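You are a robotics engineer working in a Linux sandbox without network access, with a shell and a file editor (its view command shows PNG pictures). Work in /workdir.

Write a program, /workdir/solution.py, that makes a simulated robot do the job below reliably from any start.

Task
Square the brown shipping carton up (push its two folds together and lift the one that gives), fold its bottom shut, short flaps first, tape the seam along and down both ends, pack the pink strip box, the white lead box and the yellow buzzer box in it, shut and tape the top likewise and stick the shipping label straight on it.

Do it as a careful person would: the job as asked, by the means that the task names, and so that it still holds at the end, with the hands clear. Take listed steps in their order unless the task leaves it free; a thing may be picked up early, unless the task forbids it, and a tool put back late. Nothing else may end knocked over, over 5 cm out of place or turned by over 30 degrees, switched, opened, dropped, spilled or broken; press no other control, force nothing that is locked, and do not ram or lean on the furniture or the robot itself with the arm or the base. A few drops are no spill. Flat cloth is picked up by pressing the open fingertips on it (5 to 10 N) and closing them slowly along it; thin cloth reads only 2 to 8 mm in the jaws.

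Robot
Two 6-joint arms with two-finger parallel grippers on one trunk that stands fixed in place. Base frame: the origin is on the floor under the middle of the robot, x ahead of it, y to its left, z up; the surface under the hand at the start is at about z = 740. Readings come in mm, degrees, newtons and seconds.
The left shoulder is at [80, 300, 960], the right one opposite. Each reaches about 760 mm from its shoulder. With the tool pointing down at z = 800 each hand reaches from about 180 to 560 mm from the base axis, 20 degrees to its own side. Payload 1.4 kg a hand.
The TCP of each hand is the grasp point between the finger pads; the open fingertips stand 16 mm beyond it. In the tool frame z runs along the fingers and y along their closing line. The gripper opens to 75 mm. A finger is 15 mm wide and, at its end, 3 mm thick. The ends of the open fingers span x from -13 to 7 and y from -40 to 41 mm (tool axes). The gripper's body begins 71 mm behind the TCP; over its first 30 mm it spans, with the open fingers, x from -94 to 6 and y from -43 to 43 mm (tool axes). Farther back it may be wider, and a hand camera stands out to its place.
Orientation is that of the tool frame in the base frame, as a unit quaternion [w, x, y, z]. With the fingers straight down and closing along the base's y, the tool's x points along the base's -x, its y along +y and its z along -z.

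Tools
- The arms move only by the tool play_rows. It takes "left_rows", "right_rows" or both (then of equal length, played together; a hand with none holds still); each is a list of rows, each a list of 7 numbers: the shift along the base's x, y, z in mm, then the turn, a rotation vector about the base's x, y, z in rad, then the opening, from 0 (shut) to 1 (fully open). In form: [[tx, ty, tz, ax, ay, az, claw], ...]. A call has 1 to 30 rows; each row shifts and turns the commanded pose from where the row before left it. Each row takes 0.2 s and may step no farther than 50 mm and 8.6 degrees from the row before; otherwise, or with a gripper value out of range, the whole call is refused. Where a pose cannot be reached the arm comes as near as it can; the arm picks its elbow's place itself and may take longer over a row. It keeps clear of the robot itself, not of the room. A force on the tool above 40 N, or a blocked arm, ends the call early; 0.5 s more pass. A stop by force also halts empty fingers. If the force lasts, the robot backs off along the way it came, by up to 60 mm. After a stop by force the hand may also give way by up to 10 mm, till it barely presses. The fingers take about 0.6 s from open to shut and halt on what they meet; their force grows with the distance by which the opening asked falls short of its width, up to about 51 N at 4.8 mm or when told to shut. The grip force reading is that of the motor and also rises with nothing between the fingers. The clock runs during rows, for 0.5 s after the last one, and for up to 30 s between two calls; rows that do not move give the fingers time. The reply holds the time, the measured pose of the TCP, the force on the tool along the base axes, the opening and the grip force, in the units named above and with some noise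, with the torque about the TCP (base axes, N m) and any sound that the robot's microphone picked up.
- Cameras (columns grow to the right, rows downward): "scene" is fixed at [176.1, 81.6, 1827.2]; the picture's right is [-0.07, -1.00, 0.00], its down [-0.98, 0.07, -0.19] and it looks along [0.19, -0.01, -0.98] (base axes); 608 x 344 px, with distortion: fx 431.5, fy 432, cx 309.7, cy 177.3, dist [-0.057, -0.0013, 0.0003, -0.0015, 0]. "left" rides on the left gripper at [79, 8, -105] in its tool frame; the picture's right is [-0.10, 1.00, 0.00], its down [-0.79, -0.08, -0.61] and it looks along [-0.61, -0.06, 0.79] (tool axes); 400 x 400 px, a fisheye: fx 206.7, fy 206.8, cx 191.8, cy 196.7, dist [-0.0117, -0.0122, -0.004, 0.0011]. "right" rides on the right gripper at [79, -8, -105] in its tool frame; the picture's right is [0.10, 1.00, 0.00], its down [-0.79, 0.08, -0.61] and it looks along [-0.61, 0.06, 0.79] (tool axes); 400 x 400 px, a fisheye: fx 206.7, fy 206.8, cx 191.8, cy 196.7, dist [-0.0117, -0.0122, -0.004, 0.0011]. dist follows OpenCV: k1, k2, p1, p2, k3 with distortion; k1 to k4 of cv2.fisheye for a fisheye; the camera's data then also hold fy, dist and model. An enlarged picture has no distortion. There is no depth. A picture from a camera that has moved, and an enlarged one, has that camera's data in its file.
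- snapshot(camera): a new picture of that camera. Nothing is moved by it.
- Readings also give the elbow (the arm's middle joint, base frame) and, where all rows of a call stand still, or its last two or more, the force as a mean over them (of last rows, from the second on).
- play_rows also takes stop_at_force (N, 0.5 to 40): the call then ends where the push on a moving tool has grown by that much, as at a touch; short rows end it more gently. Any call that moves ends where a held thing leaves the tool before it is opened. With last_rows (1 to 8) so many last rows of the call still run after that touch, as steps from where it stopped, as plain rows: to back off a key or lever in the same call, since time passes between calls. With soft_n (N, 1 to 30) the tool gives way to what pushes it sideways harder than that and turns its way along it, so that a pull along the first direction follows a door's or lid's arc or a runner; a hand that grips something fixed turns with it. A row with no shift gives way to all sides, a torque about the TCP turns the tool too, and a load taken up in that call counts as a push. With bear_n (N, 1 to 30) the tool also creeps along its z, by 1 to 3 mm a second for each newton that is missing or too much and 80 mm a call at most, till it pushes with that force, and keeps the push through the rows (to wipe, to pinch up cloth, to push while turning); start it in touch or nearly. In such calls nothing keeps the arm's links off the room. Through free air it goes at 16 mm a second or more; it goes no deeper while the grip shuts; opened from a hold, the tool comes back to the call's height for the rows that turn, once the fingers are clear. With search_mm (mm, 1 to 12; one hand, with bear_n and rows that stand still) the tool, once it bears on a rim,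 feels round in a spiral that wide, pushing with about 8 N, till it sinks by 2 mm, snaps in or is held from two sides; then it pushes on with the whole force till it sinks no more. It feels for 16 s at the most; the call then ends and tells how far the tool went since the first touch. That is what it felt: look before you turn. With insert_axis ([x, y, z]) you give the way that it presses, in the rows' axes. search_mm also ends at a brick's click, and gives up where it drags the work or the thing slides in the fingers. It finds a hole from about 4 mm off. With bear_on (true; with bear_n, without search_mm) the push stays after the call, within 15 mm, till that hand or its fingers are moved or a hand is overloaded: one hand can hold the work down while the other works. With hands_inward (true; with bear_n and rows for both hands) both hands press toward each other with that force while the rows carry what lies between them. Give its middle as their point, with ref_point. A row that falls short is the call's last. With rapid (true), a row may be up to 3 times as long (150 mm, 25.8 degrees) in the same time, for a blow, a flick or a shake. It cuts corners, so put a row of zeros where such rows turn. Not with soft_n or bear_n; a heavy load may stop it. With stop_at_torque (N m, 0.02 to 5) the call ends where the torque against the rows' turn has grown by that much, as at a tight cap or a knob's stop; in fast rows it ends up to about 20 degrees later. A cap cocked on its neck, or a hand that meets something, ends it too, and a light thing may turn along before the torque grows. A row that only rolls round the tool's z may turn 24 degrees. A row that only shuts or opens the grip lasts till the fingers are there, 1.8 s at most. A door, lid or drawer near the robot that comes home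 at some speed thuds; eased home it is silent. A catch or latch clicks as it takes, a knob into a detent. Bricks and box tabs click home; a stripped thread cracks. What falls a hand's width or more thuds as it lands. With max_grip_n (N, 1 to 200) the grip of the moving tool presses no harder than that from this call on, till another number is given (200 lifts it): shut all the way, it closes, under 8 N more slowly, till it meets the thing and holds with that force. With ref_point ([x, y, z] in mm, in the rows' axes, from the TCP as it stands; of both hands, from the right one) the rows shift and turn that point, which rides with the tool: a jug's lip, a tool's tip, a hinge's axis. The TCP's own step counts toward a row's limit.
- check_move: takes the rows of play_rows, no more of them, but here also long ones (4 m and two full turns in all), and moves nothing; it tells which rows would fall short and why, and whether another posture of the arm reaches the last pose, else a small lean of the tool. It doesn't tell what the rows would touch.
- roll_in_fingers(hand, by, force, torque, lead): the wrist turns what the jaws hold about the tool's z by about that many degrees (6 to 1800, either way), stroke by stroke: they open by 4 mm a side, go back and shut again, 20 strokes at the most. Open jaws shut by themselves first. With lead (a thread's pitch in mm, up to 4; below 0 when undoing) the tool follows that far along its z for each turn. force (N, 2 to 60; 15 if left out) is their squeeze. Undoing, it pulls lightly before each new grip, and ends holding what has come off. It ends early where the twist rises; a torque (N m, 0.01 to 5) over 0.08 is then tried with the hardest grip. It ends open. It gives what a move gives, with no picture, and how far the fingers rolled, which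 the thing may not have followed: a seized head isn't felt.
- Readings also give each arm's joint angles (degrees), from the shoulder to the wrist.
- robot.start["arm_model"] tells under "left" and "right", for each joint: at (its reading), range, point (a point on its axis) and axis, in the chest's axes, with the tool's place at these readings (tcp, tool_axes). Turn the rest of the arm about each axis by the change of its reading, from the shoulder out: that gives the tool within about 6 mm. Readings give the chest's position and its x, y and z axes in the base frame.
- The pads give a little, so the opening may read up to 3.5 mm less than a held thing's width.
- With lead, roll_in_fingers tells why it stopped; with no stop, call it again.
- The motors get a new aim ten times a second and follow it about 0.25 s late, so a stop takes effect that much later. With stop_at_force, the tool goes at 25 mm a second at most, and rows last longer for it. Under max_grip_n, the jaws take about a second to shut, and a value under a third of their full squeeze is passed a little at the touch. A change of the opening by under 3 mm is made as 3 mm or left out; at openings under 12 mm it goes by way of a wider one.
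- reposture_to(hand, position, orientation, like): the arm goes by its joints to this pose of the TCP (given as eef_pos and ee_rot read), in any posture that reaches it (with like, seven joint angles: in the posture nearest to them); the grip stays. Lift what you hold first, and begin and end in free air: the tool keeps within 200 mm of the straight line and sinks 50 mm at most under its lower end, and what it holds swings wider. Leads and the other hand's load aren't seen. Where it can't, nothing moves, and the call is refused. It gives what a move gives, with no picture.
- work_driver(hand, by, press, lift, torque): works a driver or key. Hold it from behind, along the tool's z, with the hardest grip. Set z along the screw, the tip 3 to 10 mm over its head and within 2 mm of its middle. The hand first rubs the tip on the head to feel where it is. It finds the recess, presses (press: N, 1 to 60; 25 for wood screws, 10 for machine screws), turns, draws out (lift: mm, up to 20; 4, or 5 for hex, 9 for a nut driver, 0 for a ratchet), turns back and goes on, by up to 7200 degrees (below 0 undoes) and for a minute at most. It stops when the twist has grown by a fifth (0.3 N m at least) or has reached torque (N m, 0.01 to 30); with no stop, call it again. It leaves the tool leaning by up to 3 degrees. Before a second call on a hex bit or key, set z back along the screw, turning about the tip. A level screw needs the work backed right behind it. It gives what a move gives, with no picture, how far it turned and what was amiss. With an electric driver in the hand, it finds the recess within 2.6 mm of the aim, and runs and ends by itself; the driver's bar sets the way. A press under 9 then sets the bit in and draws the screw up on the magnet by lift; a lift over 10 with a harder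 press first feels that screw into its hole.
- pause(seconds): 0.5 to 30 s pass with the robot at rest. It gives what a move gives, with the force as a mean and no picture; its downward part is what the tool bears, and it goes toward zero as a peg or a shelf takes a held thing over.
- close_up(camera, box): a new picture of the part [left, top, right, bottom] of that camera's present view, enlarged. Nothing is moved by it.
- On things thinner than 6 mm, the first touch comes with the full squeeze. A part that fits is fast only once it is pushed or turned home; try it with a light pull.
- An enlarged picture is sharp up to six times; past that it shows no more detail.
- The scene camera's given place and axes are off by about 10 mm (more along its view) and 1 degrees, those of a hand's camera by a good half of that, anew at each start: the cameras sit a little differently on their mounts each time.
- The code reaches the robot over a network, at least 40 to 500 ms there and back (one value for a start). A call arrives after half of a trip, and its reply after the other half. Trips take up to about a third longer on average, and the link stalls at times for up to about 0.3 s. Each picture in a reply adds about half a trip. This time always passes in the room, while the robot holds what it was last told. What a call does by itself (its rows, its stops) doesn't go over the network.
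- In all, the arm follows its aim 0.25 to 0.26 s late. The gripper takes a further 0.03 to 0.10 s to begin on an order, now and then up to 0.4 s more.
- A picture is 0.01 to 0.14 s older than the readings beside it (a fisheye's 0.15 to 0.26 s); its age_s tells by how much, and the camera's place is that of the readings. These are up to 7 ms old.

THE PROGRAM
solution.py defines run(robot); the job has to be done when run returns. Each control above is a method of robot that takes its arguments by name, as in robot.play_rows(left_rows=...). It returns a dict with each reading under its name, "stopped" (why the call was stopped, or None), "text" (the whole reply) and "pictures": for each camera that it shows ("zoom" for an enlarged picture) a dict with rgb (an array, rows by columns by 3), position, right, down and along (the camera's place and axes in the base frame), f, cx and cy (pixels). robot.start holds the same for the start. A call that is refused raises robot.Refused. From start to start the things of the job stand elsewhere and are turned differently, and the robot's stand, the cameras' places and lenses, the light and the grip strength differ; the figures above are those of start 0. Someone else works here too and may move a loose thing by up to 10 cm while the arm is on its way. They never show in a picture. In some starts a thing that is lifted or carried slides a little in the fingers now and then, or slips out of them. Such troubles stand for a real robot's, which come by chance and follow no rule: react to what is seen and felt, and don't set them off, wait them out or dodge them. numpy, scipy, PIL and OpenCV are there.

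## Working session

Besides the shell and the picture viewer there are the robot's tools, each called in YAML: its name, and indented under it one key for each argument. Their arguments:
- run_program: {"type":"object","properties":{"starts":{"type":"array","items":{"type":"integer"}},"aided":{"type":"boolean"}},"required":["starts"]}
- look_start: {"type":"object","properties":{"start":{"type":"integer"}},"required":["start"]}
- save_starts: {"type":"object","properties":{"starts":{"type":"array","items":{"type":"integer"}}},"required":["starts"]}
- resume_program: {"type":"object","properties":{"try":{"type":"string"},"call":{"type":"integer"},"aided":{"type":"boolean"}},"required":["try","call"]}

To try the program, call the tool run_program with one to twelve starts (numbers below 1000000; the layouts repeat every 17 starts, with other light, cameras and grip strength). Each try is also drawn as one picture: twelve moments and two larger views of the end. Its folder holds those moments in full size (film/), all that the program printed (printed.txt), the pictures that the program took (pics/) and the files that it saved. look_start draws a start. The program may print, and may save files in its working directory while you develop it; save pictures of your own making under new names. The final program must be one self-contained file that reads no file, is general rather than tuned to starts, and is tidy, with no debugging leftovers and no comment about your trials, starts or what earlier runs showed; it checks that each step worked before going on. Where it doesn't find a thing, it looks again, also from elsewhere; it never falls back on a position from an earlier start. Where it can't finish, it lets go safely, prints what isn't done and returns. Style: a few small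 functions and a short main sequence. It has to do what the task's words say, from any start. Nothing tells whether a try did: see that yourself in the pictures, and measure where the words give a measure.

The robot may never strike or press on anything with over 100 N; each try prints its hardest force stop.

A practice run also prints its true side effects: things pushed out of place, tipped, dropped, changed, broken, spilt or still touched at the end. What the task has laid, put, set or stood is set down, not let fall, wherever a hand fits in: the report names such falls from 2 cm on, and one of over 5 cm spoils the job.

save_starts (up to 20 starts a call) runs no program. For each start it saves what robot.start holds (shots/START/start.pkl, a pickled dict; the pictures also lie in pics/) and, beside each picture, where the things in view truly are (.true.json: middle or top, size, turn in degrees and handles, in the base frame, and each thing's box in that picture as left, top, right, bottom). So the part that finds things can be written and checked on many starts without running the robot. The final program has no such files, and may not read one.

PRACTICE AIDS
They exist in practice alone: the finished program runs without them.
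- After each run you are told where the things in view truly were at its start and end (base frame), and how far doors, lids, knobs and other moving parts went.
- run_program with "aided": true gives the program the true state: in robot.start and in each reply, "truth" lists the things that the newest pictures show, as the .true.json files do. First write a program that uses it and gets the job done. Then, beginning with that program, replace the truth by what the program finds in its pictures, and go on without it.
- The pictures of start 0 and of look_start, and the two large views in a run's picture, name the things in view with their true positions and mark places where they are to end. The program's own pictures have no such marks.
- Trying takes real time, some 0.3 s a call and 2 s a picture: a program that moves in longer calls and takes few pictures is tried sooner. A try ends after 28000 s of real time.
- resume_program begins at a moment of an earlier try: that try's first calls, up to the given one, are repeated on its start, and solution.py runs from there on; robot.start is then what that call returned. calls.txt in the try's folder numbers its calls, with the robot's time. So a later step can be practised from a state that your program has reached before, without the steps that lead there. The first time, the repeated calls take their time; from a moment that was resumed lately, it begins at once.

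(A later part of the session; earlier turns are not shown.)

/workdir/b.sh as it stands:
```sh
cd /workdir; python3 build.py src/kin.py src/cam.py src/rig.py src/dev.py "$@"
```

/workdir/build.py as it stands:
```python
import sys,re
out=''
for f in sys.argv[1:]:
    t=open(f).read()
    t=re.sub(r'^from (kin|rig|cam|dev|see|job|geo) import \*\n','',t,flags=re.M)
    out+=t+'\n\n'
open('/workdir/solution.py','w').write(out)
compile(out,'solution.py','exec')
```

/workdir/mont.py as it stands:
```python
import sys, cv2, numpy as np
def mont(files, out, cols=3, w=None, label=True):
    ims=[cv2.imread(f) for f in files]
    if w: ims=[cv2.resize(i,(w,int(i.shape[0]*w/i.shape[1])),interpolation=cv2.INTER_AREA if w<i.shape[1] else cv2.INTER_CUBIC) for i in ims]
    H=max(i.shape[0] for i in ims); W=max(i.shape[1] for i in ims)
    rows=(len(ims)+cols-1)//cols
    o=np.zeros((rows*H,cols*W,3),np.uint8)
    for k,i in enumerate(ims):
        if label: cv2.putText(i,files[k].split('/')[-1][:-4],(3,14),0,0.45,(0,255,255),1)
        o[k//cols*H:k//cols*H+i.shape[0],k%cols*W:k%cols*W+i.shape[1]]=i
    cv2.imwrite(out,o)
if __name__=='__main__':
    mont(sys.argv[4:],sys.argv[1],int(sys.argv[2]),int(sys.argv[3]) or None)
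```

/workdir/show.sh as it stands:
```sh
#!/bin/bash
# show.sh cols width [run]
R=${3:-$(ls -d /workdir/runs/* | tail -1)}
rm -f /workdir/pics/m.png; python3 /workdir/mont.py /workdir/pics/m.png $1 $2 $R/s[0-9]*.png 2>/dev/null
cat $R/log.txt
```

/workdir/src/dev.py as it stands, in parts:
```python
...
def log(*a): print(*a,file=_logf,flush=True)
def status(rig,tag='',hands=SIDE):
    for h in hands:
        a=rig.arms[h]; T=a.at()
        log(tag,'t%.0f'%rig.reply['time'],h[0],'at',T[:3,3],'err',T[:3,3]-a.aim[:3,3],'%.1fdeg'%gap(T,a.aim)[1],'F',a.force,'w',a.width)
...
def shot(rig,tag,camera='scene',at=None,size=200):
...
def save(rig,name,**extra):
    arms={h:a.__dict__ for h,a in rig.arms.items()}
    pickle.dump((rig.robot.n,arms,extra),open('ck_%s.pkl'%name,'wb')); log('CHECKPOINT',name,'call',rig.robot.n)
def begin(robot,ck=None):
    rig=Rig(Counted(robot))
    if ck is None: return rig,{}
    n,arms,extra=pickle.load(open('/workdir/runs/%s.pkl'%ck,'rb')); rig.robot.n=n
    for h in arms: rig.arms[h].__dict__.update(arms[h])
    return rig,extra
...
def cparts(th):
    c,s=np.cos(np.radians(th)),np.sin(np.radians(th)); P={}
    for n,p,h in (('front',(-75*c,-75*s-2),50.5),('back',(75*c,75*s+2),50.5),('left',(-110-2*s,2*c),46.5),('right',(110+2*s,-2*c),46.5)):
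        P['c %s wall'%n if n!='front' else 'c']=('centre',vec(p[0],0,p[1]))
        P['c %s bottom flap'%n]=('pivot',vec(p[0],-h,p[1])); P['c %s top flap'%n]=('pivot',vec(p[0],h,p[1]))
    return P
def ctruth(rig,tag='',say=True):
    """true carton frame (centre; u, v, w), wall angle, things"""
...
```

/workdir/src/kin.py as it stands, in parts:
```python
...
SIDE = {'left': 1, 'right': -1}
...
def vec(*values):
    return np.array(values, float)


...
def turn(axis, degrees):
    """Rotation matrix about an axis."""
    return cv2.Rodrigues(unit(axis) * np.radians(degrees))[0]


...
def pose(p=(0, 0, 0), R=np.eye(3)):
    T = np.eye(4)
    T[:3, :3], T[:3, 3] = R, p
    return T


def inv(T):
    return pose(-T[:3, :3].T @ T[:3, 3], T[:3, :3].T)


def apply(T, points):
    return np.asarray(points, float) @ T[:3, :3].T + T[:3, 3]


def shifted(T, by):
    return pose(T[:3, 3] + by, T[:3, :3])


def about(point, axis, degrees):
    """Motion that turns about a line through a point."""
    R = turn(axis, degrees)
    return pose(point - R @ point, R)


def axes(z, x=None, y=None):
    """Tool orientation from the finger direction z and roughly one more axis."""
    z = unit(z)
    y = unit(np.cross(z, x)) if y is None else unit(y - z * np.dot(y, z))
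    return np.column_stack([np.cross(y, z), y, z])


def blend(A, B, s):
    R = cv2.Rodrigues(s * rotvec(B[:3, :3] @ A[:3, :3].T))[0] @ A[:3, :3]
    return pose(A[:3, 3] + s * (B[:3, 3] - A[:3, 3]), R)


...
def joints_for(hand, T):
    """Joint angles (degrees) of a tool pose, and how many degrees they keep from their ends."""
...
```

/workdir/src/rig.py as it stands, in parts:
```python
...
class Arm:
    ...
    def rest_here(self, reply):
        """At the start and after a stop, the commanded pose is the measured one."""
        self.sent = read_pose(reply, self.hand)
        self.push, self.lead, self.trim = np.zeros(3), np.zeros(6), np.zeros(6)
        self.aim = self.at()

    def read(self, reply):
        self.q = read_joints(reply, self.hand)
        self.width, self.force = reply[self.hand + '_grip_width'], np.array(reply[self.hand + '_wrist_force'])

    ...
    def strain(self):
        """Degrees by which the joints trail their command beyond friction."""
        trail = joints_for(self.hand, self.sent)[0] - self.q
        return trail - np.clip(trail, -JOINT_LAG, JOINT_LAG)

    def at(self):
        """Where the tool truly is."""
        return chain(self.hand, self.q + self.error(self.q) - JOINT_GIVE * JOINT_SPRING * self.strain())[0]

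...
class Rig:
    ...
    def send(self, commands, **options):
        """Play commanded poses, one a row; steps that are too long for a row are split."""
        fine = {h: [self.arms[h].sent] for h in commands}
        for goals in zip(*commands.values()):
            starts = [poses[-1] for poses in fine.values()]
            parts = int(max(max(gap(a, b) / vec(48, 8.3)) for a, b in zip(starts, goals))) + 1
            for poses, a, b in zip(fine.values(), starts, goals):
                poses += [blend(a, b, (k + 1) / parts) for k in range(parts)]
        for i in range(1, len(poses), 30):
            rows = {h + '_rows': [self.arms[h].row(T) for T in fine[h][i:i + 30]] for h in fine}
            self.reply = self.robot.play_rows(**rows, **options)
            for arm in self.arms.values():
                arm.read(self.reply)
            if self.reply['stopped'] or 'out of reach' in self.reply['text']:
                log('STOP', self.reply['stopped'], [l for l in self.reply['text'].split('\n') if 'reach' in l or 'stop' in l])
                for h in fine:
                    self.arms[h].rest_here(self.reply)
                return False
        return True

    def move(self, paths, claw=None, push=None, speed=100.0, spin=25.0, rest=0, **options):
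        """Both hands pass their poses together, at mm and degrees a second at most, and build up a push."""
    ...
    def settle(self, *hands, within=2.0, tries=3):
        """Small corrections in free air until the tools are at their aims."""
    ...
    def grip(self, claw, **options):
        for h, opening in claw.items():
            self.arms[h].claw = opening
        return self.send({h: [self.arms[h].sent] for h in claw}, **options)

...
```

View /workdir/pics/m.png

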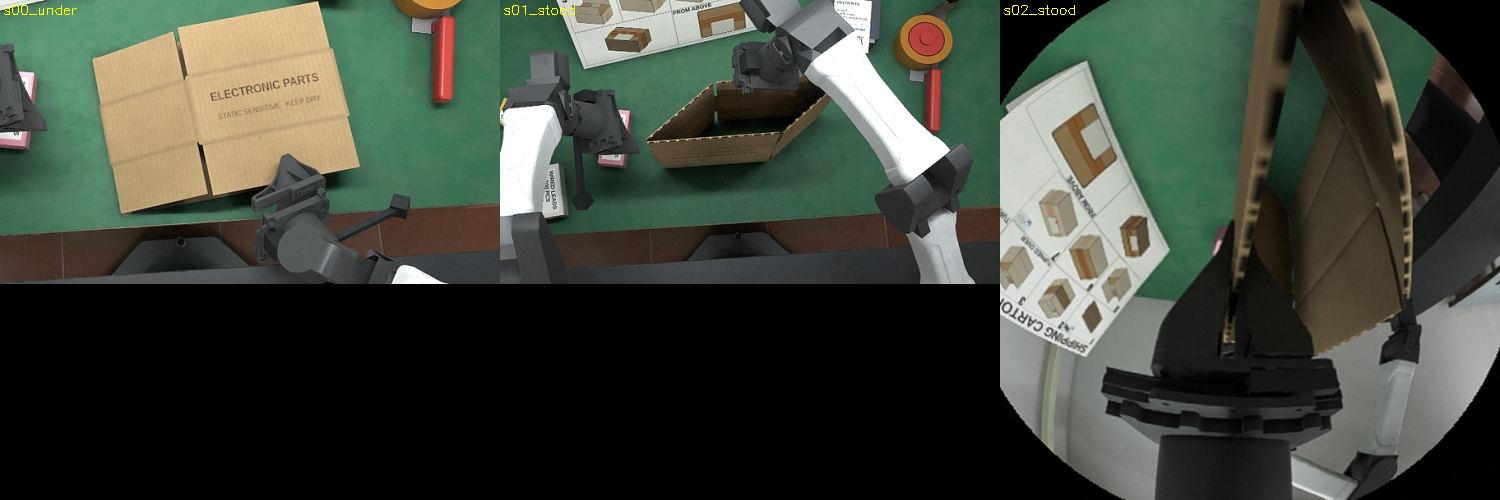

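```bash
cd /workdir && cat > src/fold.py <<'E'
def end_tool(S,side,p,b,finger=0,roll=0):
    """Tool entering the mouth from one end, jaws across the seam; p is a fingertip (finger: its offset along w)."""
    b=np.radians(b); R=turn(X,roll)@axes(vec(-side*np.sin(b),0,-np.cos(b)),x=vec(side,0,-1))
    return S@pose(vec(*p)-R@TIP-turn(X,roll)@Y*finger,R)
def short_arc(side,w,end=92):
    out=[]
    for a,r in ((0,52),(20,54),(45,52),(70,48),(end,45)):
        a=np.radians(a); o=2+9*abs(np.cos(a-.3))**.5 if a<1.3 else 9
        out.append((side*(112-r*np.sin(a)+o*np.cos(a)),w,-4+r*np.cos(a)+o*np.sin(a)))
    return out
def fold_a(rig,S,th):
    L,R=rig.arms['left'],rig.arms['right']
    lt=lambda p,f=21,b=48:end_tool(S,-1,p,b,f)
    def wall(t,d=120,o=12,h=-20):
        t=np.radians(t); return (-110-d*np.cos(t)-o*np.sin(t),75-d*np.sin(t)+o*np.cos(t),h)
    rig.move({'left':lt(wall(th,o=45,h=60))},claw={'left':40/75})
    rig.move({'left':lt(wall(th,o=35))}); rig.settle('left')
    rig.move({'left':[lt(wall(t)) for t in np.linspace(th,97,8)]},speed=50); rig.settle('left'); ctruth(rig,'wall'); status(rig,'wall'); shot(rig,'wall',at=(360,0,900),size=200)
    rig.move({'left':[lt(p) for p in short_arc(-1,-50)]},speed=40); rig.settle('left'); ctruth(rig,'short'); status(rig,'short'); shot(rig,'short',at=(360,0,900),size=200)
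    p=short_arc(-1,-77)[-1]
    rig.move({'left':lt((p[0],-70,p[2]),0)},speed=30)
    rig.move({'left':lt(p,0)},claw={'left':0},rest=3); ctruth(rig,'pinch'); status(rig,'pinch')
def fold_b(rig,S):
    L,R=rig.arms['left'],rig.arms['right']
    rt=lambda p,f=-21,b=42:end_tool(S,1,p,b,f)
    rig.grip({'right':40/75}); rig.move({'right':[shifted(R.aim,apply(S,(15,0,30))-S[:3,3]),rt((90,77,100),0),rt((145,77,90),0),rt((140,56,48))]}); rig.settle('right'); ctruth(rig,'let go')
    rig.move({'right':[rt(p) for p in short_arc(1,54)]},speed=40); rig.settle('right'); ctruth(rig,'short'); status(rig,'short')
    p=short_arc(1,77)[-1]; P=rt(p,0)
    rig.move({'right':P},claw={'right':0},rest=3); ctruth(rig,'pinch'); shot(rig,'pinch',at=(360,0,900),size=200)
    rig.move({'right':[about(apply(S,(0,77,0)),S[:3,0],a)@P for a in (20,40,58)]},speed=40); ctruth(rig,'roll'); status(rig,'roll'); shot(rig,'roll',at=(360,0,900),size=200)
E
cat > src/e15.py <<'E'
def run(robot):
    rig,ex=begin(robot,'038_start0/ck_stood'); L,R=rig.arms['left'],rig.arms['right']
    K,th,T=ctruth(rig); B=apply(K,cparts(th)['c back wall'][1]); Rz=turn(Z,-90)
    S=pose(vec(*B[:2],918)-77*Rz[:,1],Rz)
    fold_a(rig,S,th); save(rig,'a',S=S); fold_b(rig,S); save(rig,'b',S=S)
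E
cat > t1.py <<'E'
from lib import *
TIP=vec(-3,0,16)
exec(open('src/fold.py').read())
S=pose((375,-49,918),turn(Z,-90))
for p in ((-240,20,60),(-230,20,-20),(-110,-45,-20),(-123,-50,48),(-67,-50,5)): print(joints_for('left',end_tool(S,-1,p,48,21)))
for p in ((90,77,100),(145,77,90),(67,77,5)): P=end_tool(S,1,p,42); print(joints_for('right',P))
for a in (20,40,58): print(joints_for('right',about(apply(S,(0,77,0)),S[:3,0],a)@P))
E
python3 t1.py; ./b.sh src/fold.py src/e15.py
```

```text
(array([ -0.17,   9.16,  98.29,  72.36, -48.  ,  89.74]), np.float64(15.642763491696627))
(array([ -2.  ,  12.47, 113.03,  52.28, -47.96,  87.01]), np.float64(30.985807052448052))
(array([-27.74,  -0.15, 129.22,  23.59, -41.13,  51.83]), np.float64(45.77640923757136))
(array([-25.8 ,  -6.68, 118.91,  41.97, -41.99,  54.15]), np.float64(46.00528688329396))
(array([-35.49,   0.55, 123.23,  23.4 , -37.24,  43.18]), np.float64(50.763621059936185))
(array([ 10.05,  27.41,  62.68,  80.98,  41.21, -76.58]), np.float64(7.023858182291747))
(array([  2.12,  27.72,  64.35,  86.03,  41.96, -87.15]), np.float64(1.9707595741272428))
(array([ 13.28,  26.63,  85.71,  55.97,  40.64, -72.39]), np.float64(32.02640363017346))
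(array([ 15.45,  10.83, 111.48,  26.46,  35.26, -72.15]), np.float64(45.85487619105042))
(array([ 18.03,   1.28, 133.25,  -3.81,  29.23, -74.23]), np.float64(41.74761148166894))
(array([ 20.33,   1.72, 149.21, -35.37,  24.11, -78.36]), np.float64(25.786081456726947))
```

resume_program:
  try: "038_start0"
  call: 43
  aided: true

```text
start 0: the program ran to its end; ended at 94 s after 35 calls; force stops 0; side effects: ship carton back bottom is still touched; ship carton front bottom is still touched; picture: runs/039_start0/film.png
truly, at the start (base frame, mm): pink strip box middle [420.0, 270.0, 758.0], turned 171.0 degrees; brown shipping carton inside top [348.0, 84.0, 818.0], turned -87.0 degrees; white lead box middle [317.0, 406.0, 759.0], turned -175.0 degrees; yellow buzzer box middle [477.0, 471.0, 757.0], turned 65.0 degrees; shipping label middle [613.0, -229.0, 815.0], turned -101.0 degrees; brown shipping carton back bottom flap middle [311.0, -68.0, 751.0], turned to 0.0 degrees (shut 90.0, open 0.0); brown shipping carton front bottom flap middle [303.0, 81.0, 742.0], turned to 0.0 degrees (shut 90.0, open 0.0); brown shipping carton left bottom flap middle [306.0, 117.0, 748.0], turned to 0.0 degrees (shut 90.0, open 0.0); brown shipping carton back wall middle [400.0, -64.0, 751.0], turned to 178.0 degrees (shut 90.0, open 0.0); brown shipping carton left wall middle [390.0, 121.0, 748.0], turned to 2.0 degrees (shut 90.0, open 0.0); brown shipping carton back top flap middle [489.0, -59.0, 751.0], turned to 0.0 degrees (shut 90.0, open 0.0); brown shipping carton front top flap middle [481.0, 91.0, 742.0], turned to 0.0 degrees (shut 90.0, open 0.0); brown shipping carton left top flap middle [475.0, 126.0, 748.0], turned to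 0.0 degrees (shut 90.0, open 0.0)
truly, at the end (base frame, mm): brown shipping carton middle [327.0, -95.0, 866.0], turned -68.0 degrees; pink strip box middle [420.0, 270.0, 758.0], turned 171.0 degrees; brown shipping carton inside top [391.0, -69.0, 922.0], turned -68.0 degrees; white lead box middle [317.0, 406.0, 759.0], turned -175.0 degrees; yellow buzzer box middle [477.0, 471.0, 757.0], turned 65.0 degrees; shipping label middle [613.0, -229.0, 815.0], turned -101.0 degrees; brown shipping carton back bottom flap middle [467.0, -89.0, 976.0], turned to -1.5 degrees (shut 90.0, open 0.0); brown shipping carton right bottom flap middle [433.0, -198.0, 961.0], turned to 1.5 degrees (shut 90.0, open 0.0); brown shipping carton left bottom flap middle [349.0, 8.0, 961.0], turned to 1.0 degrees (shut 90.0, open 0.0); brown shipping carton back wall middle [479.0, -85.0, 888.0], turned to 108.5 degrees (shut 90.0, open 0.0); brown shipping carton left wall middle [361.0, 14.0, 877.0], turned to 71.5 degrees (shut 90.0, open 0.0); brown shipping carton right wall middle [445.0, -194.0, 877.0], turned to 71.5 degrees (shut 90.0, open 0.0); brown shipping carton front bottom flap middle [310.0, -103.0, 952.0], turned to -7.5 degrees (shut 90.0, open 0.0); brown shipping carton left top flap middle [373.0, 19.0, 793.0], turned to -1.2 degrees (shut 90.0, open 0.0); brown shipping carton back top flap middle [491.0, -80.0, 800.0], turned to 1.3 degrees (shut 90.0, open 0.0); brown shipping carton right top flap middle [457.0, -188.0, 793.0], turned to 0.9 degrees (shut 90.0, open 0.0)
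truly, parts that move: brown shipping carton back bottom flap turns from 90 (shut) to 0 (open) degrees: 0 at the start, -3.9 to 1.5 on the way, -1.5 at the end; brown shipping carton front bottom flap turns from 90 (shut) to 0 (open) degrees: 0 at the start, -7.5 to 0.3 on the way, -7.5 at the end; brown shipping carton left bottom flap turns from 90 (shut) to 0 (open) degrees: 0 at the start, 0 to 5.5 on the way, 1 at the end; brown shipping carton back wall turns from 90 (shut) to 0 (open) degrees: 178 at the start, 75.8 to 178 on the way, 108.5 at the end; brown shipping carton left wall turns from 90 (shut) to 0 (open) degrees: 2 at the start, 2 to 104.2 on the way, 71.5 at the end; brown shipping carton back top flap turns from 90 (shut) to 0 (open) degrees: 0 at the start, -0.1 to 1.4 on the way, 1.3 at the end; brown shipping carton front top flap turns from 90 (shut) to 0 (open) degrees: 0 at the start, -0.4 to 1.5 on the way, -0 at the end; brown shipping carton left top flap turns from 90 (shut) to 0 (open) degrees: 0 at the start, -1.3 to 0 on the way, -1.2 at the end
```

```bash
cd /workdir && ./show.sh 2 640 | cut -c1-260
```

```text
    th=38 bB=2 lT=-1 | c [404.   10.  868.2] yaw -89.7 uz 0.02 v [-0.02 -0.02 -1.  ] 
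   wall th=89 fT=1 lB=2 lT=-1 | c [375.4 -50.9 868.1] yaw -88.3 uz 0.02 v [ 0.   -0.02 -1.  ] 
wall t69 l at [307.7  75.8 899.7] err [-0.8  3.8 -6.8] 1.9deg F [-0.5  0.4 -2. ] w 40.0
wall t69 r at [441.8 -40.4 966.6] err [-0.2 -0.4 -1.4] 0.9deg F [3.6 1.5 1.3] w 2.8
   short th=104 lB=2 lT=-1 | c [381.1 -72.6 868.3] yaw -88.7 uz 0.02 v [ 0.   -0.02 -1.  ] 
short t76 l at [298.5  37.7 918.2] err [ -5.6   6.2 -11.7] 2.7deg F [-0.6  0.4 -2.4] w 40.0
short t76 r at [444.2 -41.5 967.6] err [ 2.2 -1.5 -0.5] 0.6deg F [3.5 1.6 1.5] w 2.8
   pinch th=100 lB=1 lT=-1 | c [379.6 -67.6 868.2] yaw -88.8 uz 0.02 v [ 0.   -0.02 -1.  ] 
pinch t79 l at [293.8  34.8 919. ] err [ -4.3   3.3 -10.9] 2.4deg F [3.3 0.5 0.4] w 0.0
pinch t79 r at [443.9 -41.7 967. ] err [ 1.9 -1.7 -1. ] 0.6deg F [4.3 1.6 1.3] w 2.8
CHECKPOINT a call 64
   let go th=66 bB=-2 lB=1 lT=-1 rB=-3 | c [ 394.5 -102.4  869.3] yaw -76.3 uz -0.03 v [ 0.    0.03 -1.  ] 
   short th=62 bB=-2 bT=1 lT=-1 | c [413.7 -97.9 868.3] yaw -67.6 uz -0.00 v [-0.03 -0.01 -1.  ] 
short t89 l at [293.3  32.9 919.2] err [ -4.7   1.4 -10.7] 2.0deg F [2.9 0.1 0. ] w 0.0
short t89 r at [ 448.6 -129.3  930.3] err [-1.5 -0.6 -1. ] 0.4deg F [ 0.3 -1.4  2.6] w 39.6
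   pinch th=62 bB=-2 bT=1 lT=-1 | c [410.5 -99.5 866.3] yaw -67.2 uz 0.00 v [ 0. -0. -1.] 
   roll th=72 bB=-2 bT=1 fB=-7 lT=-1 rB=2 | c [402.8 -90.2 877. ] yaw -67.7 uz 0.00 v [ 0.14  0.06 -0.99] 
roll t94 l at [292.8  32.5 919.2] err [ -5.3   1.  -10.7] 1.9deg F [ 3.2 -0.7 -0.2] w 0.0
roll t94 r at [ 453.1 -126.4  960.3] err [12.3  2.4 35.2] 5.9deg F [-0.3 -4.7 13.5] w 0.0
CHECKPOINT b call 78
```

View /workdir/pics/m.png

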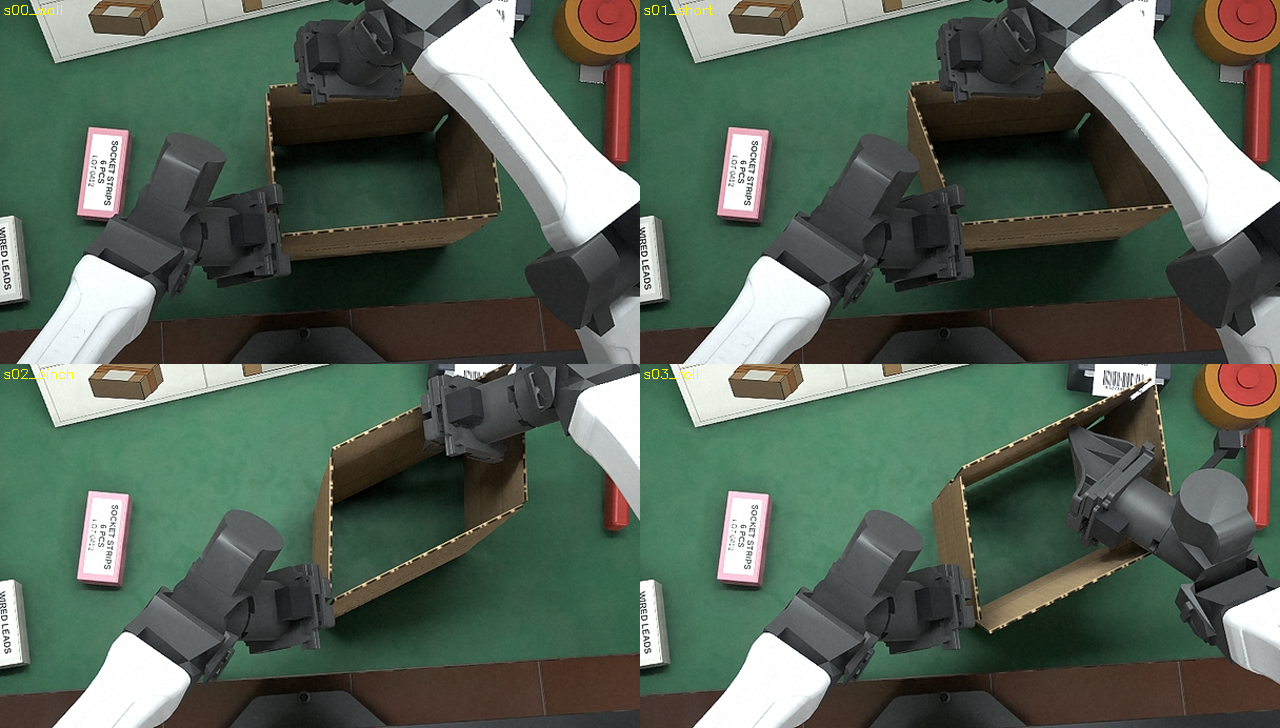

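```bash
cd /workdir && cat > src/e15.py <<'E'
def run(robot):
    rig,ex=begin(robot,'038_start0/ck_stood'); L,R=rig.arms['left'],rig.arms['right']
    K,th,T=ctruth(rig); B=apply(K,cparts(th)['c back wall'][1]); Rz=turn(Z,-90)
    S=pose(vec(*B[:2],918)-77*Rz[:,1],Rz); u=S[:3,0]
    lt=lambda p,f=38,b=48:end_tool(S,-1,p,b,f)
    def wall(t,d=95,o=12,h=-20):
        t=np.radians(t); return (-110-d*np.cos(t)-o*np.sin(t),75-d*np.sin(t)+o*np.cos(t),h)
    def rep(tag):
        ctruth(rig,tag); log('      tip',apply(inv(S)@L.at(),TIP+(0,-38,0)),apply(inv(S)@L.at(),TIP+(0,38,0)),'F',L.force,'strain',L.strain())
    rig.move({'left':lt(wall(th,o=45,h=60))},claw={'left':1})
    rig.move({'left':lt(wall(th,o=35))}); rig.settle('left')
    rig.move({'left':[lt(wall(t)) for t in np.linspace(th,92,8)]},push={'left':[3*u]*8},speed=50); rep('wall'); save(rig,'wall',S=S)
    rig.move({'left':lt((-122,-12,62))},push={'left':1*u},speed=50); rep('up')
    for a,r in ((10,66),(20,66),(30,66),(45,62),(60,58),(75,52),(92,48)):
        a=np.radians(a); o=10
        rig.move({'left':lt((-(112-r*np.sin(a)+o*np.cos(a)),-12,-4+r*np.cos(a)+o*np.sin(a)))},push={'left':2*(u*np.cos(a)-Z*np.sin(a))},speed=40); rep('a%.0f'%np.degrees(a))
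        if abs(np.degrees(a)-30)<1: shot(rig,'30',at=(360,30,950),size=120); shot(rig,'30','left'); shot(rig,'30','right')
    shot(rig,'end',at=(360,30,950),size=150); save(rig,'short',S=S)
E
./b.sh src/fold.py src/e15.py
```

```text
(no output)
```

resume_program:
  try: "038_start0"
  call: 43
  aided: true

```text
start 0: the program ran to its end; ended at 78 s after 28 calls; force stops 0; side effects: ship carton left is still touched; ship carton back bottom is still touched; ship carton left bottom is still touched; picture: runs/040_start0/film.png
truly, at the start (base frame, mm): pink strip box middle [420.0, 270.0, 758.0], turned 171.0 degrees; brown shipping carton inside top [348.0, 84.0, 818.0], turned -87.0 degrees; white lead box middle [317.0, 406.0, 759.0], turned -175.0 degrees; yellow buzzer box middle [477.0, 471.0, 757.0], turned 65.0 degrees; shipping label middle [613.0, -229.0, 815.0], turned -101.0 degrees; brown shipping carton back bottom flap middle [311.0, -68.0, 751.0], turned to 0.0 degrees (shut 90.0, open 0.0); brown shipping carton front bottom flap middle [303.0, 81.0, 742.0], turned to 0.0 degrees (shut 90.0, open 0.0); brown shipping carton left bottom flap middle [306.0, 117.0, 748.0], turned to 0.0 degrees (shut 90.0, open 0.0); brown shipping carton back wall middle [400.0, -64.0, 751.0], turned to 178.0 degrees (shut 90.0, open 0.0); brown shipping carton left wall middle [390.0, 121.0, 748.0], turned to 2.0 degrees (shut 90.0, open 0.0); brown shipping carton back top flap middle [489.0, -59.0, 751.0], turned to 0.0 degrees (shut 90.0, open 0.0); brown shipping carton front top flap middle [481.0, 91.0, 742.0], turned to 0.0 degrees (shut 90.0, open 0.0); brown shipping carton left top flap middle [475.0, 126.0, 748.0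], turned to 0.0 degrees (shut 90.0, open 0.0)
truly, at the end (base frame, mm): brown shipping carton middle [309.0, -101.0, 868.0], turned -89.0 degrees; pink strip box middle [420.0, 270.0, 758.0], turned 171.0 degrees; brown shipping carton inside top [385.0, -99.0, 913.0], turned -89.0 degrees; white lead box middle [317.0, 406.0, 759.0], turned -175.0 degrees; yellow buzzer box middle [477.0, 471.0, 757.0], turned 65.0 degrees; shipping label middle [613.0, -229.0, 815.0], turned -101.0 degrees; brown shipping carton back bottom flap middle [454.0, -52.0, 957.0], turned to -0.1 degrees (shut 90.0, open 0.0); brown shipping carton left bottom flap middle [379.0, 34.0, 951.0], turned to 2.9 degrees (shut 90.0, open 0.0); brown shipping carton left wall middle [379.0, 35.0, 866.0], turned to 107.2 degrees (shut 90.0, open 0.0); brown shipping carton back wall middle [455.0, -53.0, 868.0], turned to 72.8 degrees (shut 90.0, open 0.0); brown shipping carton front bottom flap middle [308.0, -100.0, 957.0], turned to -1.0 degrees (shut 90.0, open 0.0); brown shipping carton left top flap middle [379.0, 34.0, 781.0], turned to -1.3 degrees (shut 90.0, open 0.0); brown shipping carton right bottom flap middle [384.0, -188.0, 955.0], turned to -0.0 degrees (shut 90.0, open 0.0); brown shipping carton back top flap middle [454.0, -55.0, 779.0], turned to 1.9 degrees (shut 90.0, open 0.0); brown shipping carton right wall middle [385.0, -189.0, 870.0], turned to 107.2 degrees (shut 90.0, open 0.0); brown shipping carton front top flap middle [309.0, -102.0, 779.0], turned to -0.4 degrees (shut 90.0, open 0.0)
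truly, parts that move: brown shipping carton back bottom flap turns from 90 (shut) to 0 (open) degrees: 0 at the start, -0.4 to 1.5 on the way, -0.1 at the end; brown shipping carton front bottom flap turns from 90 (shut) to 0 (open) degrees: 0 at the start, -1 to 0.3 on the way, -1 at the end; brown shipping carton left bottom flap turns from 90 (shut) to 0 (open) degrees: 0 at the start, 0 to 6.5 on the way, 2.9 at the end; brown shipping carton back wall turns from 90 (shut) to 0 (open) degrees: 178 at the start, 72.8 to 178 on the way, 72.8 at the end; brown shipping carton left wall turns from 90 (shut) to 0 (open) degrees: 2 at the start, 2 to 107.2 on the way, 107.2 at the end; brown shipping carton back top flap turns from 90 (shut) to 0 (open) degrees: 0 at the start, -0.1 to 1.9 on the way, 1.9 at the end; brown shipping carton front top flap turns from 90 (shut) to 0 (open) degrees: 0 at the start, -0.4 to 1.5 on the way, -0.4 at the end; brown shipping carton left top flap turns from 90 (shut) to 0 (open) degrees: 0 at the start, -1.3 to 0 on the way, -1.3 at the end
```

```bash
cd /workdir && ./show.sh 4 420 | cut -c1-200
```

```text
    th=38 bB=2 lT=-1 | c [404.   10.  868.2] yaw -89.7 uz 0.02 v [-0.02 -0.02 -1.  ] 
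   wall th=84 fT=2 lT=-1 | c [373.7 -44.  867.8] yaw -88.3 uz 0.01 v [-0.   -0.01 -1.  ] 
      tip [-117.3 -100.2  -27.6] [-118.9  -24.2  -27.5] F [1.4 3.5 1.3] strain [ 0.   0.  -1.1  0.1 -1.8  1. ]
CHECKPOINT wall call 51
   up th=80 lB=4 lT=-1 | c [373.8 -39.  868.4] yaw -88.4 uz 0.01 v [-0.01 -0.01 -1.  ] 
      tip [-121.3  -92.7   47.8] [-123.8  -16.8   48.2] F [-0.5  0.6 -1.8] strain [ 0.9  0.  -4.   3.8 -2.9  2.8]
   a10 th=82 lB=6 lT=-1 | c [373.5 -42.1 868.3] yaw -88.3 uz 0.01 v [-0.01 -0.01 -1.  ] 
      tip [-113.8  -93.    44.3] [-116.2  -17.    43.2] F [-3.4  3.8 -1.2] strain [ 0.   0.6 -3.5  0.5 -1.9  0.9]
   a20 th=88 fT=1 lB=6 lT=-1 | c [373.1 -50.4 868.3] yaw -88.3 uz 0.01 v [-0.   -0.01 -1.  ] 
      tip [-103.7  -95.2   42.3] [-106.6  -19.3   40.8] F [-3.   4.1 -0.7] strain [ 0.   0.8 -3.4  0.  -2.3  1.1]
   a30 th=93 fT=1 lB=6 lT=-1 | c [373.5 -57.  868.3] yaw -88.2 uz 0.01 v [-0.   -0.01 -1.  ] 
      tip [-95.4 -96.1  36.8] [-98.4 -20.2  34.2] F [-3.1  4.6 -0.5] strain [ 0.   0.4 -3.1  0.  -1.9  0.8]
   a45 th=100 fT=1 lB=6 lT=-1 | c [374.6 -66.  868.3] yaw -88.3 uz 0.01 v [-0.   -0.01 -1.  ] 
      tip [-84.5 -97.1  25.8] [-88.  -21.3  22.8] F [0.3 3.8 2.3] strain [ 0.   0.4 -1.2  0.  -1.7  1. ]
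   a60 th=104 fT=1 lB=3 lT=-1 | c [376.1 -71.  868.5] yaw -88.3 uz 0.01 v [-0.   -0.01 -1.  ] 
      tip [ -79.6 -100.5    7.4] [-83.4 -24.7   2.9] F [-0.3  3.   2. ] strain [ 0.   0.  -1.  -0.4 -1.6  1. ]
   a75 th=105 fT=1 lB=4 lT=-1 | c [376.5 -72.5 868.2] yaw -88.4 uz 0.01 v [-0.   -0.01 -1.  ] 
      tip [-76.5 -98.5  -5.6] [-80.5 -22.7  -9.1] F [0.2 2.3 2.4] strain [ 0.   0.1 -0.9  0.  -1.5  1.1]
   a92 th=107 bT=2 lB=3 lT=-1 | c [381.6 -77.  868. ] yaw -88.9 uz 0.01 v [ 0.01 -0.01 -1.  ] 
      tip [-71.3 -91.8  -8.6] [-75.3 -15.9  -9.8] F [-2.   4.1  7.7] strain [ 0.   0.8  0.   0.  -0.9  1.1]
CHECKPOINT short call 71
```

View /workdir/pics/m.png

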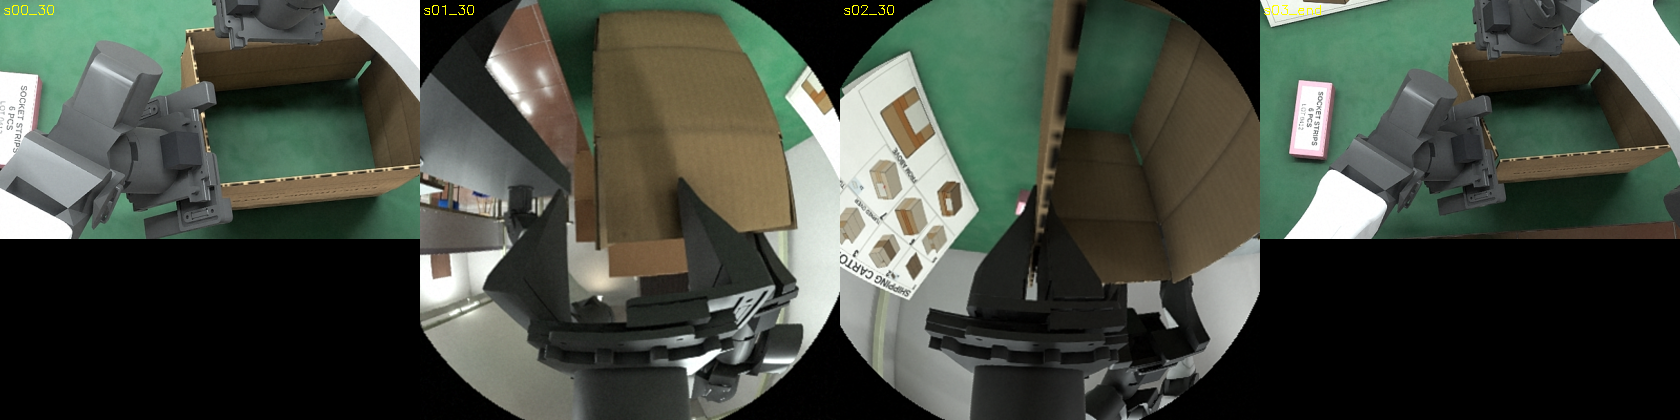

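```bash
cd /workdir && sed -n 48,58p runs/040_start0/calls.txt | cut -c1-300; cat > src/e15.py <<'E'
def run(robot):
    rig,ex=begin(robot,'040_start0/ck_wall'); L,R=rig.arms['left'],rig.arms['right']; S=ex['S']; u=S[:3,0]
    lt=lambda p,f=38,b=48:end_tool(S,-1,p,b,f)
    def rep(tag):
        ctruth(rig,tag); log('      tip',apply(inv(S)@L.at(),TIP+(0,38,0)),'F',L.force,'q',L.q,'sent',joints_for('left',L.sent)[0],L.sent[:3,3],rig.reply['left_eef_pos'])
    rep('start')
    rig.move({'left':lt((-135,-12,-20))},push={'left':0*u},speed=50); rep('off')
    rig.move({'left':lt((-135,-12,66))},speed=50); rep('up'); log(rig.reply['text'])
    rig.settle('left'); rep('up')
    for k in range(7):
        rig.move({'left':lt((-122+8*k,-12,68))},speed=30); rig.settle('left'); rep('in')
    shot(rig,'30',at=(360,30,950),size=120); shot(rig,'30','left'); shot(rig,'30','right')
E
./b.sh src/fold.py src/e15.py
```

```text
48 62.2 s play_rows
49 63.0 s play_rows
50 66.0 s play_rows
51 66.1 s snapshot
52 68.6 s play_rows
53 68.7 s snapshot
54 69.8 s play_rows
55 69.9 s snapshot
56 70.9 s play_rows
57 71.0 s snapshot
58 72.1 s play_rows
```

resume_program:
  try: "040_start0"
  call: 51
  aided: true

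```text
start 0: the program ran to its end; ended at 100 s after 47 calls; force stops 0; side effects: ship carton left bottom is still touched; ship carton back bottom is still touched; picture: runs/041_start0/film.png
truly, at the start (base frame, mm): pink strip box middle [420.0, 270.0, 758.0], turned 171.0 degrees; brown shipping carton inside top [348.0, 84.0, 818.0], turned -87.0 degrees; white lead box middle [317.0, 406.0, 759.0], turned -175.0 degrees; yellow buzzer box middle [477.0, 471.0, 757.0], turned 65.0 degrees; shipping label middle [613.0, -229.0, 815.0], turned -101.0 degrees; brown shipping carton back bottom flap middle [311.0, -68.0, 751.0], turned to 0.0 degrees (shut 90.0, open 0.0); brown shipping carton front bottom flap middle [303.0, 81.0, 742.0], turned to 0.0 degrees (shut 90.0, open 0.0); brown shipping carton left bottom flap middle [306.0, 117.0, 748.0], turned to 0.0 degrees (shut 90.0, open 0.0); brown shipping carton back wall middle [400.0, -64.0, 751.0], turned to 178.0 degrees (shut 90.0, open 0.0); brown shipping carton left wall middle [390.0, 121.0, 748.0], turned to 2.0 degrees (shut 90.0, open 0.0); brown shipping carton back top flap middle [489.0, -59.0, 751.0], turned to 0.0 degrees (shut 90.0, open 0.0); brown shipping carton front top flap middle [481.0, 91.0, 742.0], turned to 0.0 degrees (shut 90.0, open 0.0); brown shipping carton left top flap middle [475.0, 126.0, 748.0], turned to 0.0 degrees (shut 90.0, open 0.0)
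truly, at the end (base frame, mm): brown shipping carton middle [300.0, -38.0, 868.0], turned -89.0 degrees; pink strip box middle [420.0, 270.0, 758.0], turned 171.0 degrees; brown shipping carton inside top [376.0, -36.0, 912.0], turned -89.0 degrees; white lead box middle [317.0, 406.0, 759.0], turned -175.0 degrees; yellow buzzer box middle [477.0, 471.0, 757.0], turned 65.0 degrees; shipping label middle [613.0, -229.0, 815.0], turned -101.0 degrees; brown shipping carton back bottom flap middle [453.0, -53.0, 956.0], turned to -0.2 degrees (shut 90.0, open 0.0); brown shipping carton left bottom flap middle [372.0, 49.0, 947.0], turned to 27.2 degrees (shut 90.0, open 0.0); brown shipping carton front bottom flap middle [299.0, -37.0, 956.0], turned to -1.5 degrees (shut 90.0, open 0.0); brown shipping carton back wall middle [453.0, -54.0, 868.0], turned to 97.3 degrees (shut 90.0, open 0.0); brown shipping carton left wall middle [374.0, 66.0, 866.0], turned to 82.7 degrees (shut 90.0, open 0.0); brown shipping carton right bottom flap middle [378.0, -157.0, 954.0], turned to -0.0 degrees (shut 90.0, open 0.0); brown shipping carton right wall middle [378.0, -158.0, 869.0], turned to 82.7 degrees (shut 90.0, open 0.0); brown shipping carton back top flap middle [452.0, -55.0, 779.0], turned to 0.3 degrees (shut 90.0, open 0.0); brown shipping carton left top flap middle [374.0, 66.0, 781.0], turned to -1.2 degrees (shut 90.0, open 0.0); brown shipping carton right top flap middle [378.0, -158.0, 784.0], turned to 0.8 degrees (shut 90.0, open 0.0)
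truly, parts that move: brown shipping carton back bottom flap turns from 90 (shut) to 0 (open) degrees: 0 at the start, -0.3 to 1.5 on the way, -0.2 at the end; brown shipping carton front bottom flap turns from 90 (shut) to 0 (open) degrees: 0 at the start, -1.5 to 0.3 on the way, -1.5 at the end; brown shipping carton left bottom flap turns from 90 (shut) to 0 (open) degrees: 0 at the start, 0 to 27.3 on the way, 27.2 at the end; brown shipping carton back wall turns from 90 (shut) to 0 (open) degrees: 178 at the start, 96.4 to 178 on the way, 97.3 at the end; brown shipping carton left wall turns from 90 (shut) to 0 (open) degrees: 2 at the start, 2 to 83.6 on the way, 82.7 at the end; brown shipping carton back top flap turns from 90 (shut) to 0 (open) degrees: 0 at the start, -0.1 to 0.3 on the way, 0.3 at the end; brown shipping carton front top flap turns from 90 (shut) to 0 (open) degrees: 0 at the start, 0 to 1.5 on the way, 0.8 at the end; brown shipping carton left top flap turns from 90 (shut) to 0 (open) degrees: 0 at the start, -1.3 to 0 on the way, -1.2 at the end
```

```bash
cd /workdir && ./show.sh 3 500 | cut -c1-240
```

```text
   start th=84 fT=2 lT=-1 | c [373.7 -44.  867.8] yaw -88.3 uz 0.01 v [-0.   -0.01 -1.  ] 
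      tip [-118.9  -24.2  -27.5] F [1.4 3.5 1.3] q [-25.9   0.6 130.2  25.1 -40.4  52.2] sent [-25.9   1.1 128.2  25.9 -43.1  53.8] [310.7  80.9 904.8] [307.5, 90.0, 894.4]
   off th=72 fT=1 lB=2 lT=-1 | c [376.5 -28.3 867.7] yaw -88.4 uz 0.01 v [-0.   -0.01 -1.  ] 
      tip [-140.7  -13.9  -33.7] F [-3.6  0.5 -1.2] q [-21.8   2.  129.   28.6 -40.8  56.4] sent [-21.    3.1 125.6  32.7 -44.   59.6] [319.7 105.7 901.7] [316.8, 110.2, 890.3]
   up th=70 lB=3 lT=-1 | c [377.2 -26.2 867.7] yaw -88.4 uz 0.01 v [-0.   -0.01 -1.  ] 
      tip [-140.9  -12.9   53.8] F [-0.6  0.1 -2. ] q [-21.7  -3.9 113.9  49.3 -40.8  57.2] sent [-21.   -3.7 110.   53.  -44.   59.6] [319.3 105.9 998.4] [318.1, 110.3, 978.1]
time: 69.9
left_eef_pos: [318.1, 110.3, 978.1]
left_ee_rot: [0.265, 0.634, 0.672, -0.275]
left_wrist_force: [-0.6, 0.1, -2.0]
left_torque: [0.01, -0.06, 0.1]
left_grip_width: 75.0
left_grasp_force: 0.1
left_joint angles: [21.7, -3.9, 0.0, 113.9, 49.3, 49.2, -57.2]
left_elbow: [61.8, 299.0, 1223.0]
right_eef_pos: [450.7, -30.0, 970.9]
right_ee_rot: [-0.137, 0.708, -0.684, -0.113]
right_wrist_force: [4.2, 2.1, 2.1]
right_torque: [0.06, -0.01, 0.17]
right_grip_width: 2.8
right_grasp_force: 50.5
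right_joint angles: [33.4, 42.6, 0.0, 47.4, 77.1, 74.0, -56.7]
right_elbow: [226.0, -190.9, 1154.1]
left joints allow a turn about the tool's z of: [60.0, -190.0]
chest position: [-0.2, -0.1, 960.1]
chest axes: [[1.0, 0.0, 0.0], [0.0, 1.0, 0.0], [0.0, 0.0, 1.0]]
stops so far: 2, the hardest at 40 N
   up th=70 lB=4 lT=-1 | c [377.2 -26.3 867.7] yaw -88.4 uz 0.01 v [-0.   -0.01 -1.  ] 
      tip [-139.   -11.4   57.2] F [-4.5  1.1 -0.9] q [-21.5  -2.8 112.1  50.9 -41.6  57.7] sent [-20.4  -0.9 108.2  54.4 -45.8  60.8] [323.2 103.4 995. ] [319.6, 109.0, 981.4]
   in th=70 lB=9 lT=-1 | c [377.2 -26.5 867.7] yaw -88.4 uz 0.01 v [-0.   -0.01 -1.  ] 
      tip [-128.1   -9.2   63.1] F [-0.5  1.2 -1.6] q [-23.8  -3.  111.3  49.  -40.   55.1] sent [-23.1  -2.8 107.5  52.5 -44.9  57.8] [ 320.8   90.2 1009.7] [321.9, 98.2, 986.6]
   in th=73 fB=-1 lB=13 lT=-1 | c [377.9 -32.6 867.7] yaw -88.8 uz 0.01 v [-0.   -0.01 -1.  ] 
      tip [-116.3   -8.5   64.5] F [-5.3  2.4  0.9] q [-25.1  -1.6 110.3  47.9 -40.6  53.3] sent [-24.5   0.7 107.2  51.2 -44.3  56.1] [322.8  81.3 992.9] [322.9, 86.8, 986.6]
   in th=76 fB=-2 lB=14 lT=-1 | c [377.  -36.5 867.7] yaw -88.7 uz 0.01 v [-0.   -0.01 -1.  ] 
      tip [-110.3   -9.4   63.6] F [-3.9  1.1  0.9] q [-26.5  -1.4 110.2  46.8 -39.5  51.6] sent [-25.6   0.9 106.9  49.9 -43.6  54.4] [324.   75.  994.3] [322.3, 80.8, 986.1]
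   in th=78 fB=-2 lB=19 lT=-1 | c [376.7 -39.  867.7] yaw -88.9 uz 0.01 v [-0.   -0.01 -1.  ] 
      tip [-101.2  -10.4   62.1] F [-2.6  2.8  1.6] q [-28.   -0.6 109.8  45.7 -39.1  50.2] sent [-28.2   1.6 106.5  48.7 -43.   52.8] [319.3  61.6 992.8] [321.2, 71.9, 984.9]
   in th=80 fB=-2 lB=22 lT=-1 | c [376.4 -41.5 867.7] yaw -89.0 uz 0.01 v [-0.   -0.01 -1.  ] 
      tip [-94.4 -10.9  60.8] F [-4.7  3.   0.7] q [-29.3  -0.1 109.6  44.5 -38.2  48.5] sent [-28.6   2.3 106.   47.5 -42.4  51.2] [323.4  57.9 991.7] [321.4, 65.0, 983.6]
   in th=81 fB=-2 lB=26 lT=-1 | c [376.1 -44.  867.7] yaw -88.9 uz 0.01 v [-0.   -0.01 -1.  ] 
      tip [-86.6 -11.4  57.9] F [-3.9  2.3 -0.1] q [-30.6   1.2 108.6  44.2 -37.6  47.2] sent [-29.9   2.9 105.5  46.4 -41.8  49.8] [323.1  49.7 991.6] [321.5, 57.2, 982.0]
   in th=83 fB=-2 lB=27 lT=-1 | c [376.1 -46.  867.7] yaw -88.8 uz 0.01 v [-0.   -0.01 -1.  ] 
      tip [-81.5 -11.4  58.2] F [-3.4  3.3 -2. ] q [-31.9   1.2 108.5  43.  -36.1  45.7] sent [-30.9   2.9 104.9  44.8 -41.1  48.4] [326.1  42.4 996.2] [321.5, 51.8, 982.2]
```

```bash
cd /workdir && python3 - <<'E'
s=open('src/rig.py').read()
s=s.replace("""                for h in fine:
                    self.arms[h].rest_here(self.reply)""","""                for h in SIDE if self.reply['stopped'] else fine:
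                    self.arms[h].rest_here(self.reply)""")
s=s.replace("log('STOP', self.reply['stopped'], [l for l in self.reply['text'].split('\\n') if 'reach' in l or 'stop' in l])","log('STOP', self.reply['stopped'] or [l for l in self.reply['text'].split('\\n') if 'reach' in l])")
open('src/rig.py','w').write(s)
E
cat > src/stand.py <<'E'
def stand0(rig,K,th,goal,g=42,b=18,up=-10):
    L,R=rig.arms['left'],rig.arms['right']; u,v=K[:3,0],K[:3,1]
    B=K@pose(cparts(th)['c back wall'][1]); edge=apply(B,(up,-127.5,0)); far=apply(K,cparts(th)['c'][1]+(0,127.5,-2))
    gg,bb=np.radians([g,b]); f=v*np.cos(gg)-Z*np.sin(gg); n=v*np.sin(gg)+Z*np.cos(gg)
    Rt=axes(f*np.cos(bb)-u*np.sin(bb),x=u)
    P=lambda tilt,off,deep=24:pose(apply(about(far,u,-tilt),edge)+f*deep+n*off,Rt)
    rig.move({'right':[shifted(P(0,12,-35),30*v+60*Z),P(0,12,-35)]},claw={'right':1}); rig.settle('right')
    rig.move({'right':[P(0,15,10),P(0,24)]},speed=50); rig.settle('right'); status(rig,'under',['right']); ctruth(rig,'under')
    rig.move({'right':P(3,34)},speed=40)
    rig.move({'right':P(8,16)},claw={'right':36/75},speed=60); ctruth(rig,'36')
    if not rig.move({'right':P(24,0)},claw={'right':0},speed=120): rig.move({'right':P(24,0)},claw={'right':0},speed=120)
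    K1,th,_=ctruth(rig,'0'); status(rig,'shut',['right'])
    Fh=pose(R.aim[:3,3]+f*52-u*up,np.column_stack([u,f,n]))
    H=inv(Fh)@R.aim
    G=goal@pose((0,-50.5,77))
    A=R.aim; Bq=shifted(G@H,14*Z)
    rig.move({'right':[shifted(blend(A,Bq,s),Z*45*np.sin(np.pi*s)) for s in np.linspace(0,1,7)[1:]]}); ctruth(rig,'hang'); status(rig,'hang',['right'])
    rig.move({'right':G@H},speed=30); rig.settle('right'); ctruth(rig,'down'); status(rig,'down',['right'])
    return H
def upended(x,y,yaw=-90,z=867.5):
    u=turn(Z,yaw)@X; return pose((x,y,z),np.column_stack([u,-Z,np.cross(u,-Z)]))
E
cat > src/fold.py <<'E'
def end_tool(S,side,p,b,finger=0,roll=0):
    """Tool entering the mouth from one end, jaws across the seam; p is a fingertip (finger: its offset along w)."""
    b=np.radians(b); R=turn(X,roll)@axes(vec(-side*np.sin(b),0,-np.cos(b)),x=vec(side,0,-1))
    return S@pose(vec(*p)-R@TIP-turn(X,roll)@Y*finger,R)
def fold_short(rig,h,S,b):
    """inner finger folds the short flap, then the jaws pinch the long flap"""
    side=-SIDE[h]; u=S[:3,0]; t=lambda p,f=-38*side:end_tool(S,side,p,b,f); path=[]; push=[]
    rig.move({h:t((side*135,side*14,62))},push={h:0*Z},speed=60); rig.settle(h)
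    for a,r in ((0,67),(20,66),(40,64),(60,60),(78,55),(93,50)):
        a=np.radians(a); o=9
        path.append(t((side*(112-r*np.sin(a)+o*np.cos(a)),side*14,-4+r*np.cos(a)+o*np.sin(a)))); push.append(3.5*(-side*u*np.cos(a)-Z*np.sin(a)))
    rig.move({h:path[:3]},push={h:push[:3]},speed=40); ctruth(rig,'half'); status(rig,'half',[h])
    rig.move({h:path[3:]},push={h:push[3:]},speed=40); rig.settle(h); ctruth(rig,'short'); status(rig,'short',[h])
    P=t((side*62,side*77,5),0)
    rig.move({h:P},speed=40); rig.settle(h); rig.grip({h:0}); ctruth(rig,'pinch'); status(rig,'pinch',[h]); shot(rig,'pinch',at=(380,0,900),size=200)
    return P
def fold_a(rig,S,th):
    lt=lambda p:end_tool(S,-1,p,48,38); u=S[:3,0]
    def wall(t,d=100,o=10,h=-20):
        t=np.radians(t); return (-110-d*np.cos(t)-o*np.sin(t),75-d*np.sin(t)+o*np.cos(t),h)
    rig.move({'left':lt(wall(th,o=45,h=60))},claw={'left':1})
    rig.move({'left':lt(wall(th,o=35))}); rig.settle('left')
    rig.move({'left':[lt(wall(t)) for t in np.linspace(th,104,8)]},push={'left':[3*u]*8},speed=50); ctruth(rig,'wall'); status(rig,'wall')
    rig.move({'left':lt((-138,-14,0))},push={'left':0*u},speed=60)
    fold_short(rig,'left',S,48)
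def fold_b(rig,S):
    L,R=rig.arms['left'],rig.arms['right']
    rt=lambda p,b=42:end_tool(S,1,p,b)
    rig.grip({'right':1}); rig.move({'right':[rt((45,70,70),30),rt((90,60,90)),rt((145,52,85))]}); ctruth(rig,'let go')
    P=fold_short(rig,'right',S,42)
    rig.move({'right':[about(apply(S,(0,77,0)),S[:3,0],a)@P for a in (20,40,58)]},speed=40); ctruth(rig,'roll'); status(rig,'roll'); shot(rig,'roll',at=(380,0,900),size=200)
E
cat > src/e15.py <<'E'
def run(robot):
    rig,ex=begin(robot,'037_start0/ck_relaxed'); L,R=rig.arms['left'],rig.arms['right']
    K,th,T=ctruth(rig)
    H=stand0(rig,K,th,upended(375,-40)); save(rig,'stood',H=H)
    K,th,T=ctruth(rig); B=apply(K,cparts(th)['c back wall'][1]); Rz=turn(Z,-90)
    S=pose(vec(*B[:2],918)-77*Rz[:,1],Rz)
    fold_a(rig,S,th); save(rig,'a',S=S); fold_b(rig,S); save(rig,'b',S=S)
E
./b.sh src/stand.py src/fold.py src/e15.py
```

```text
(no output)
```

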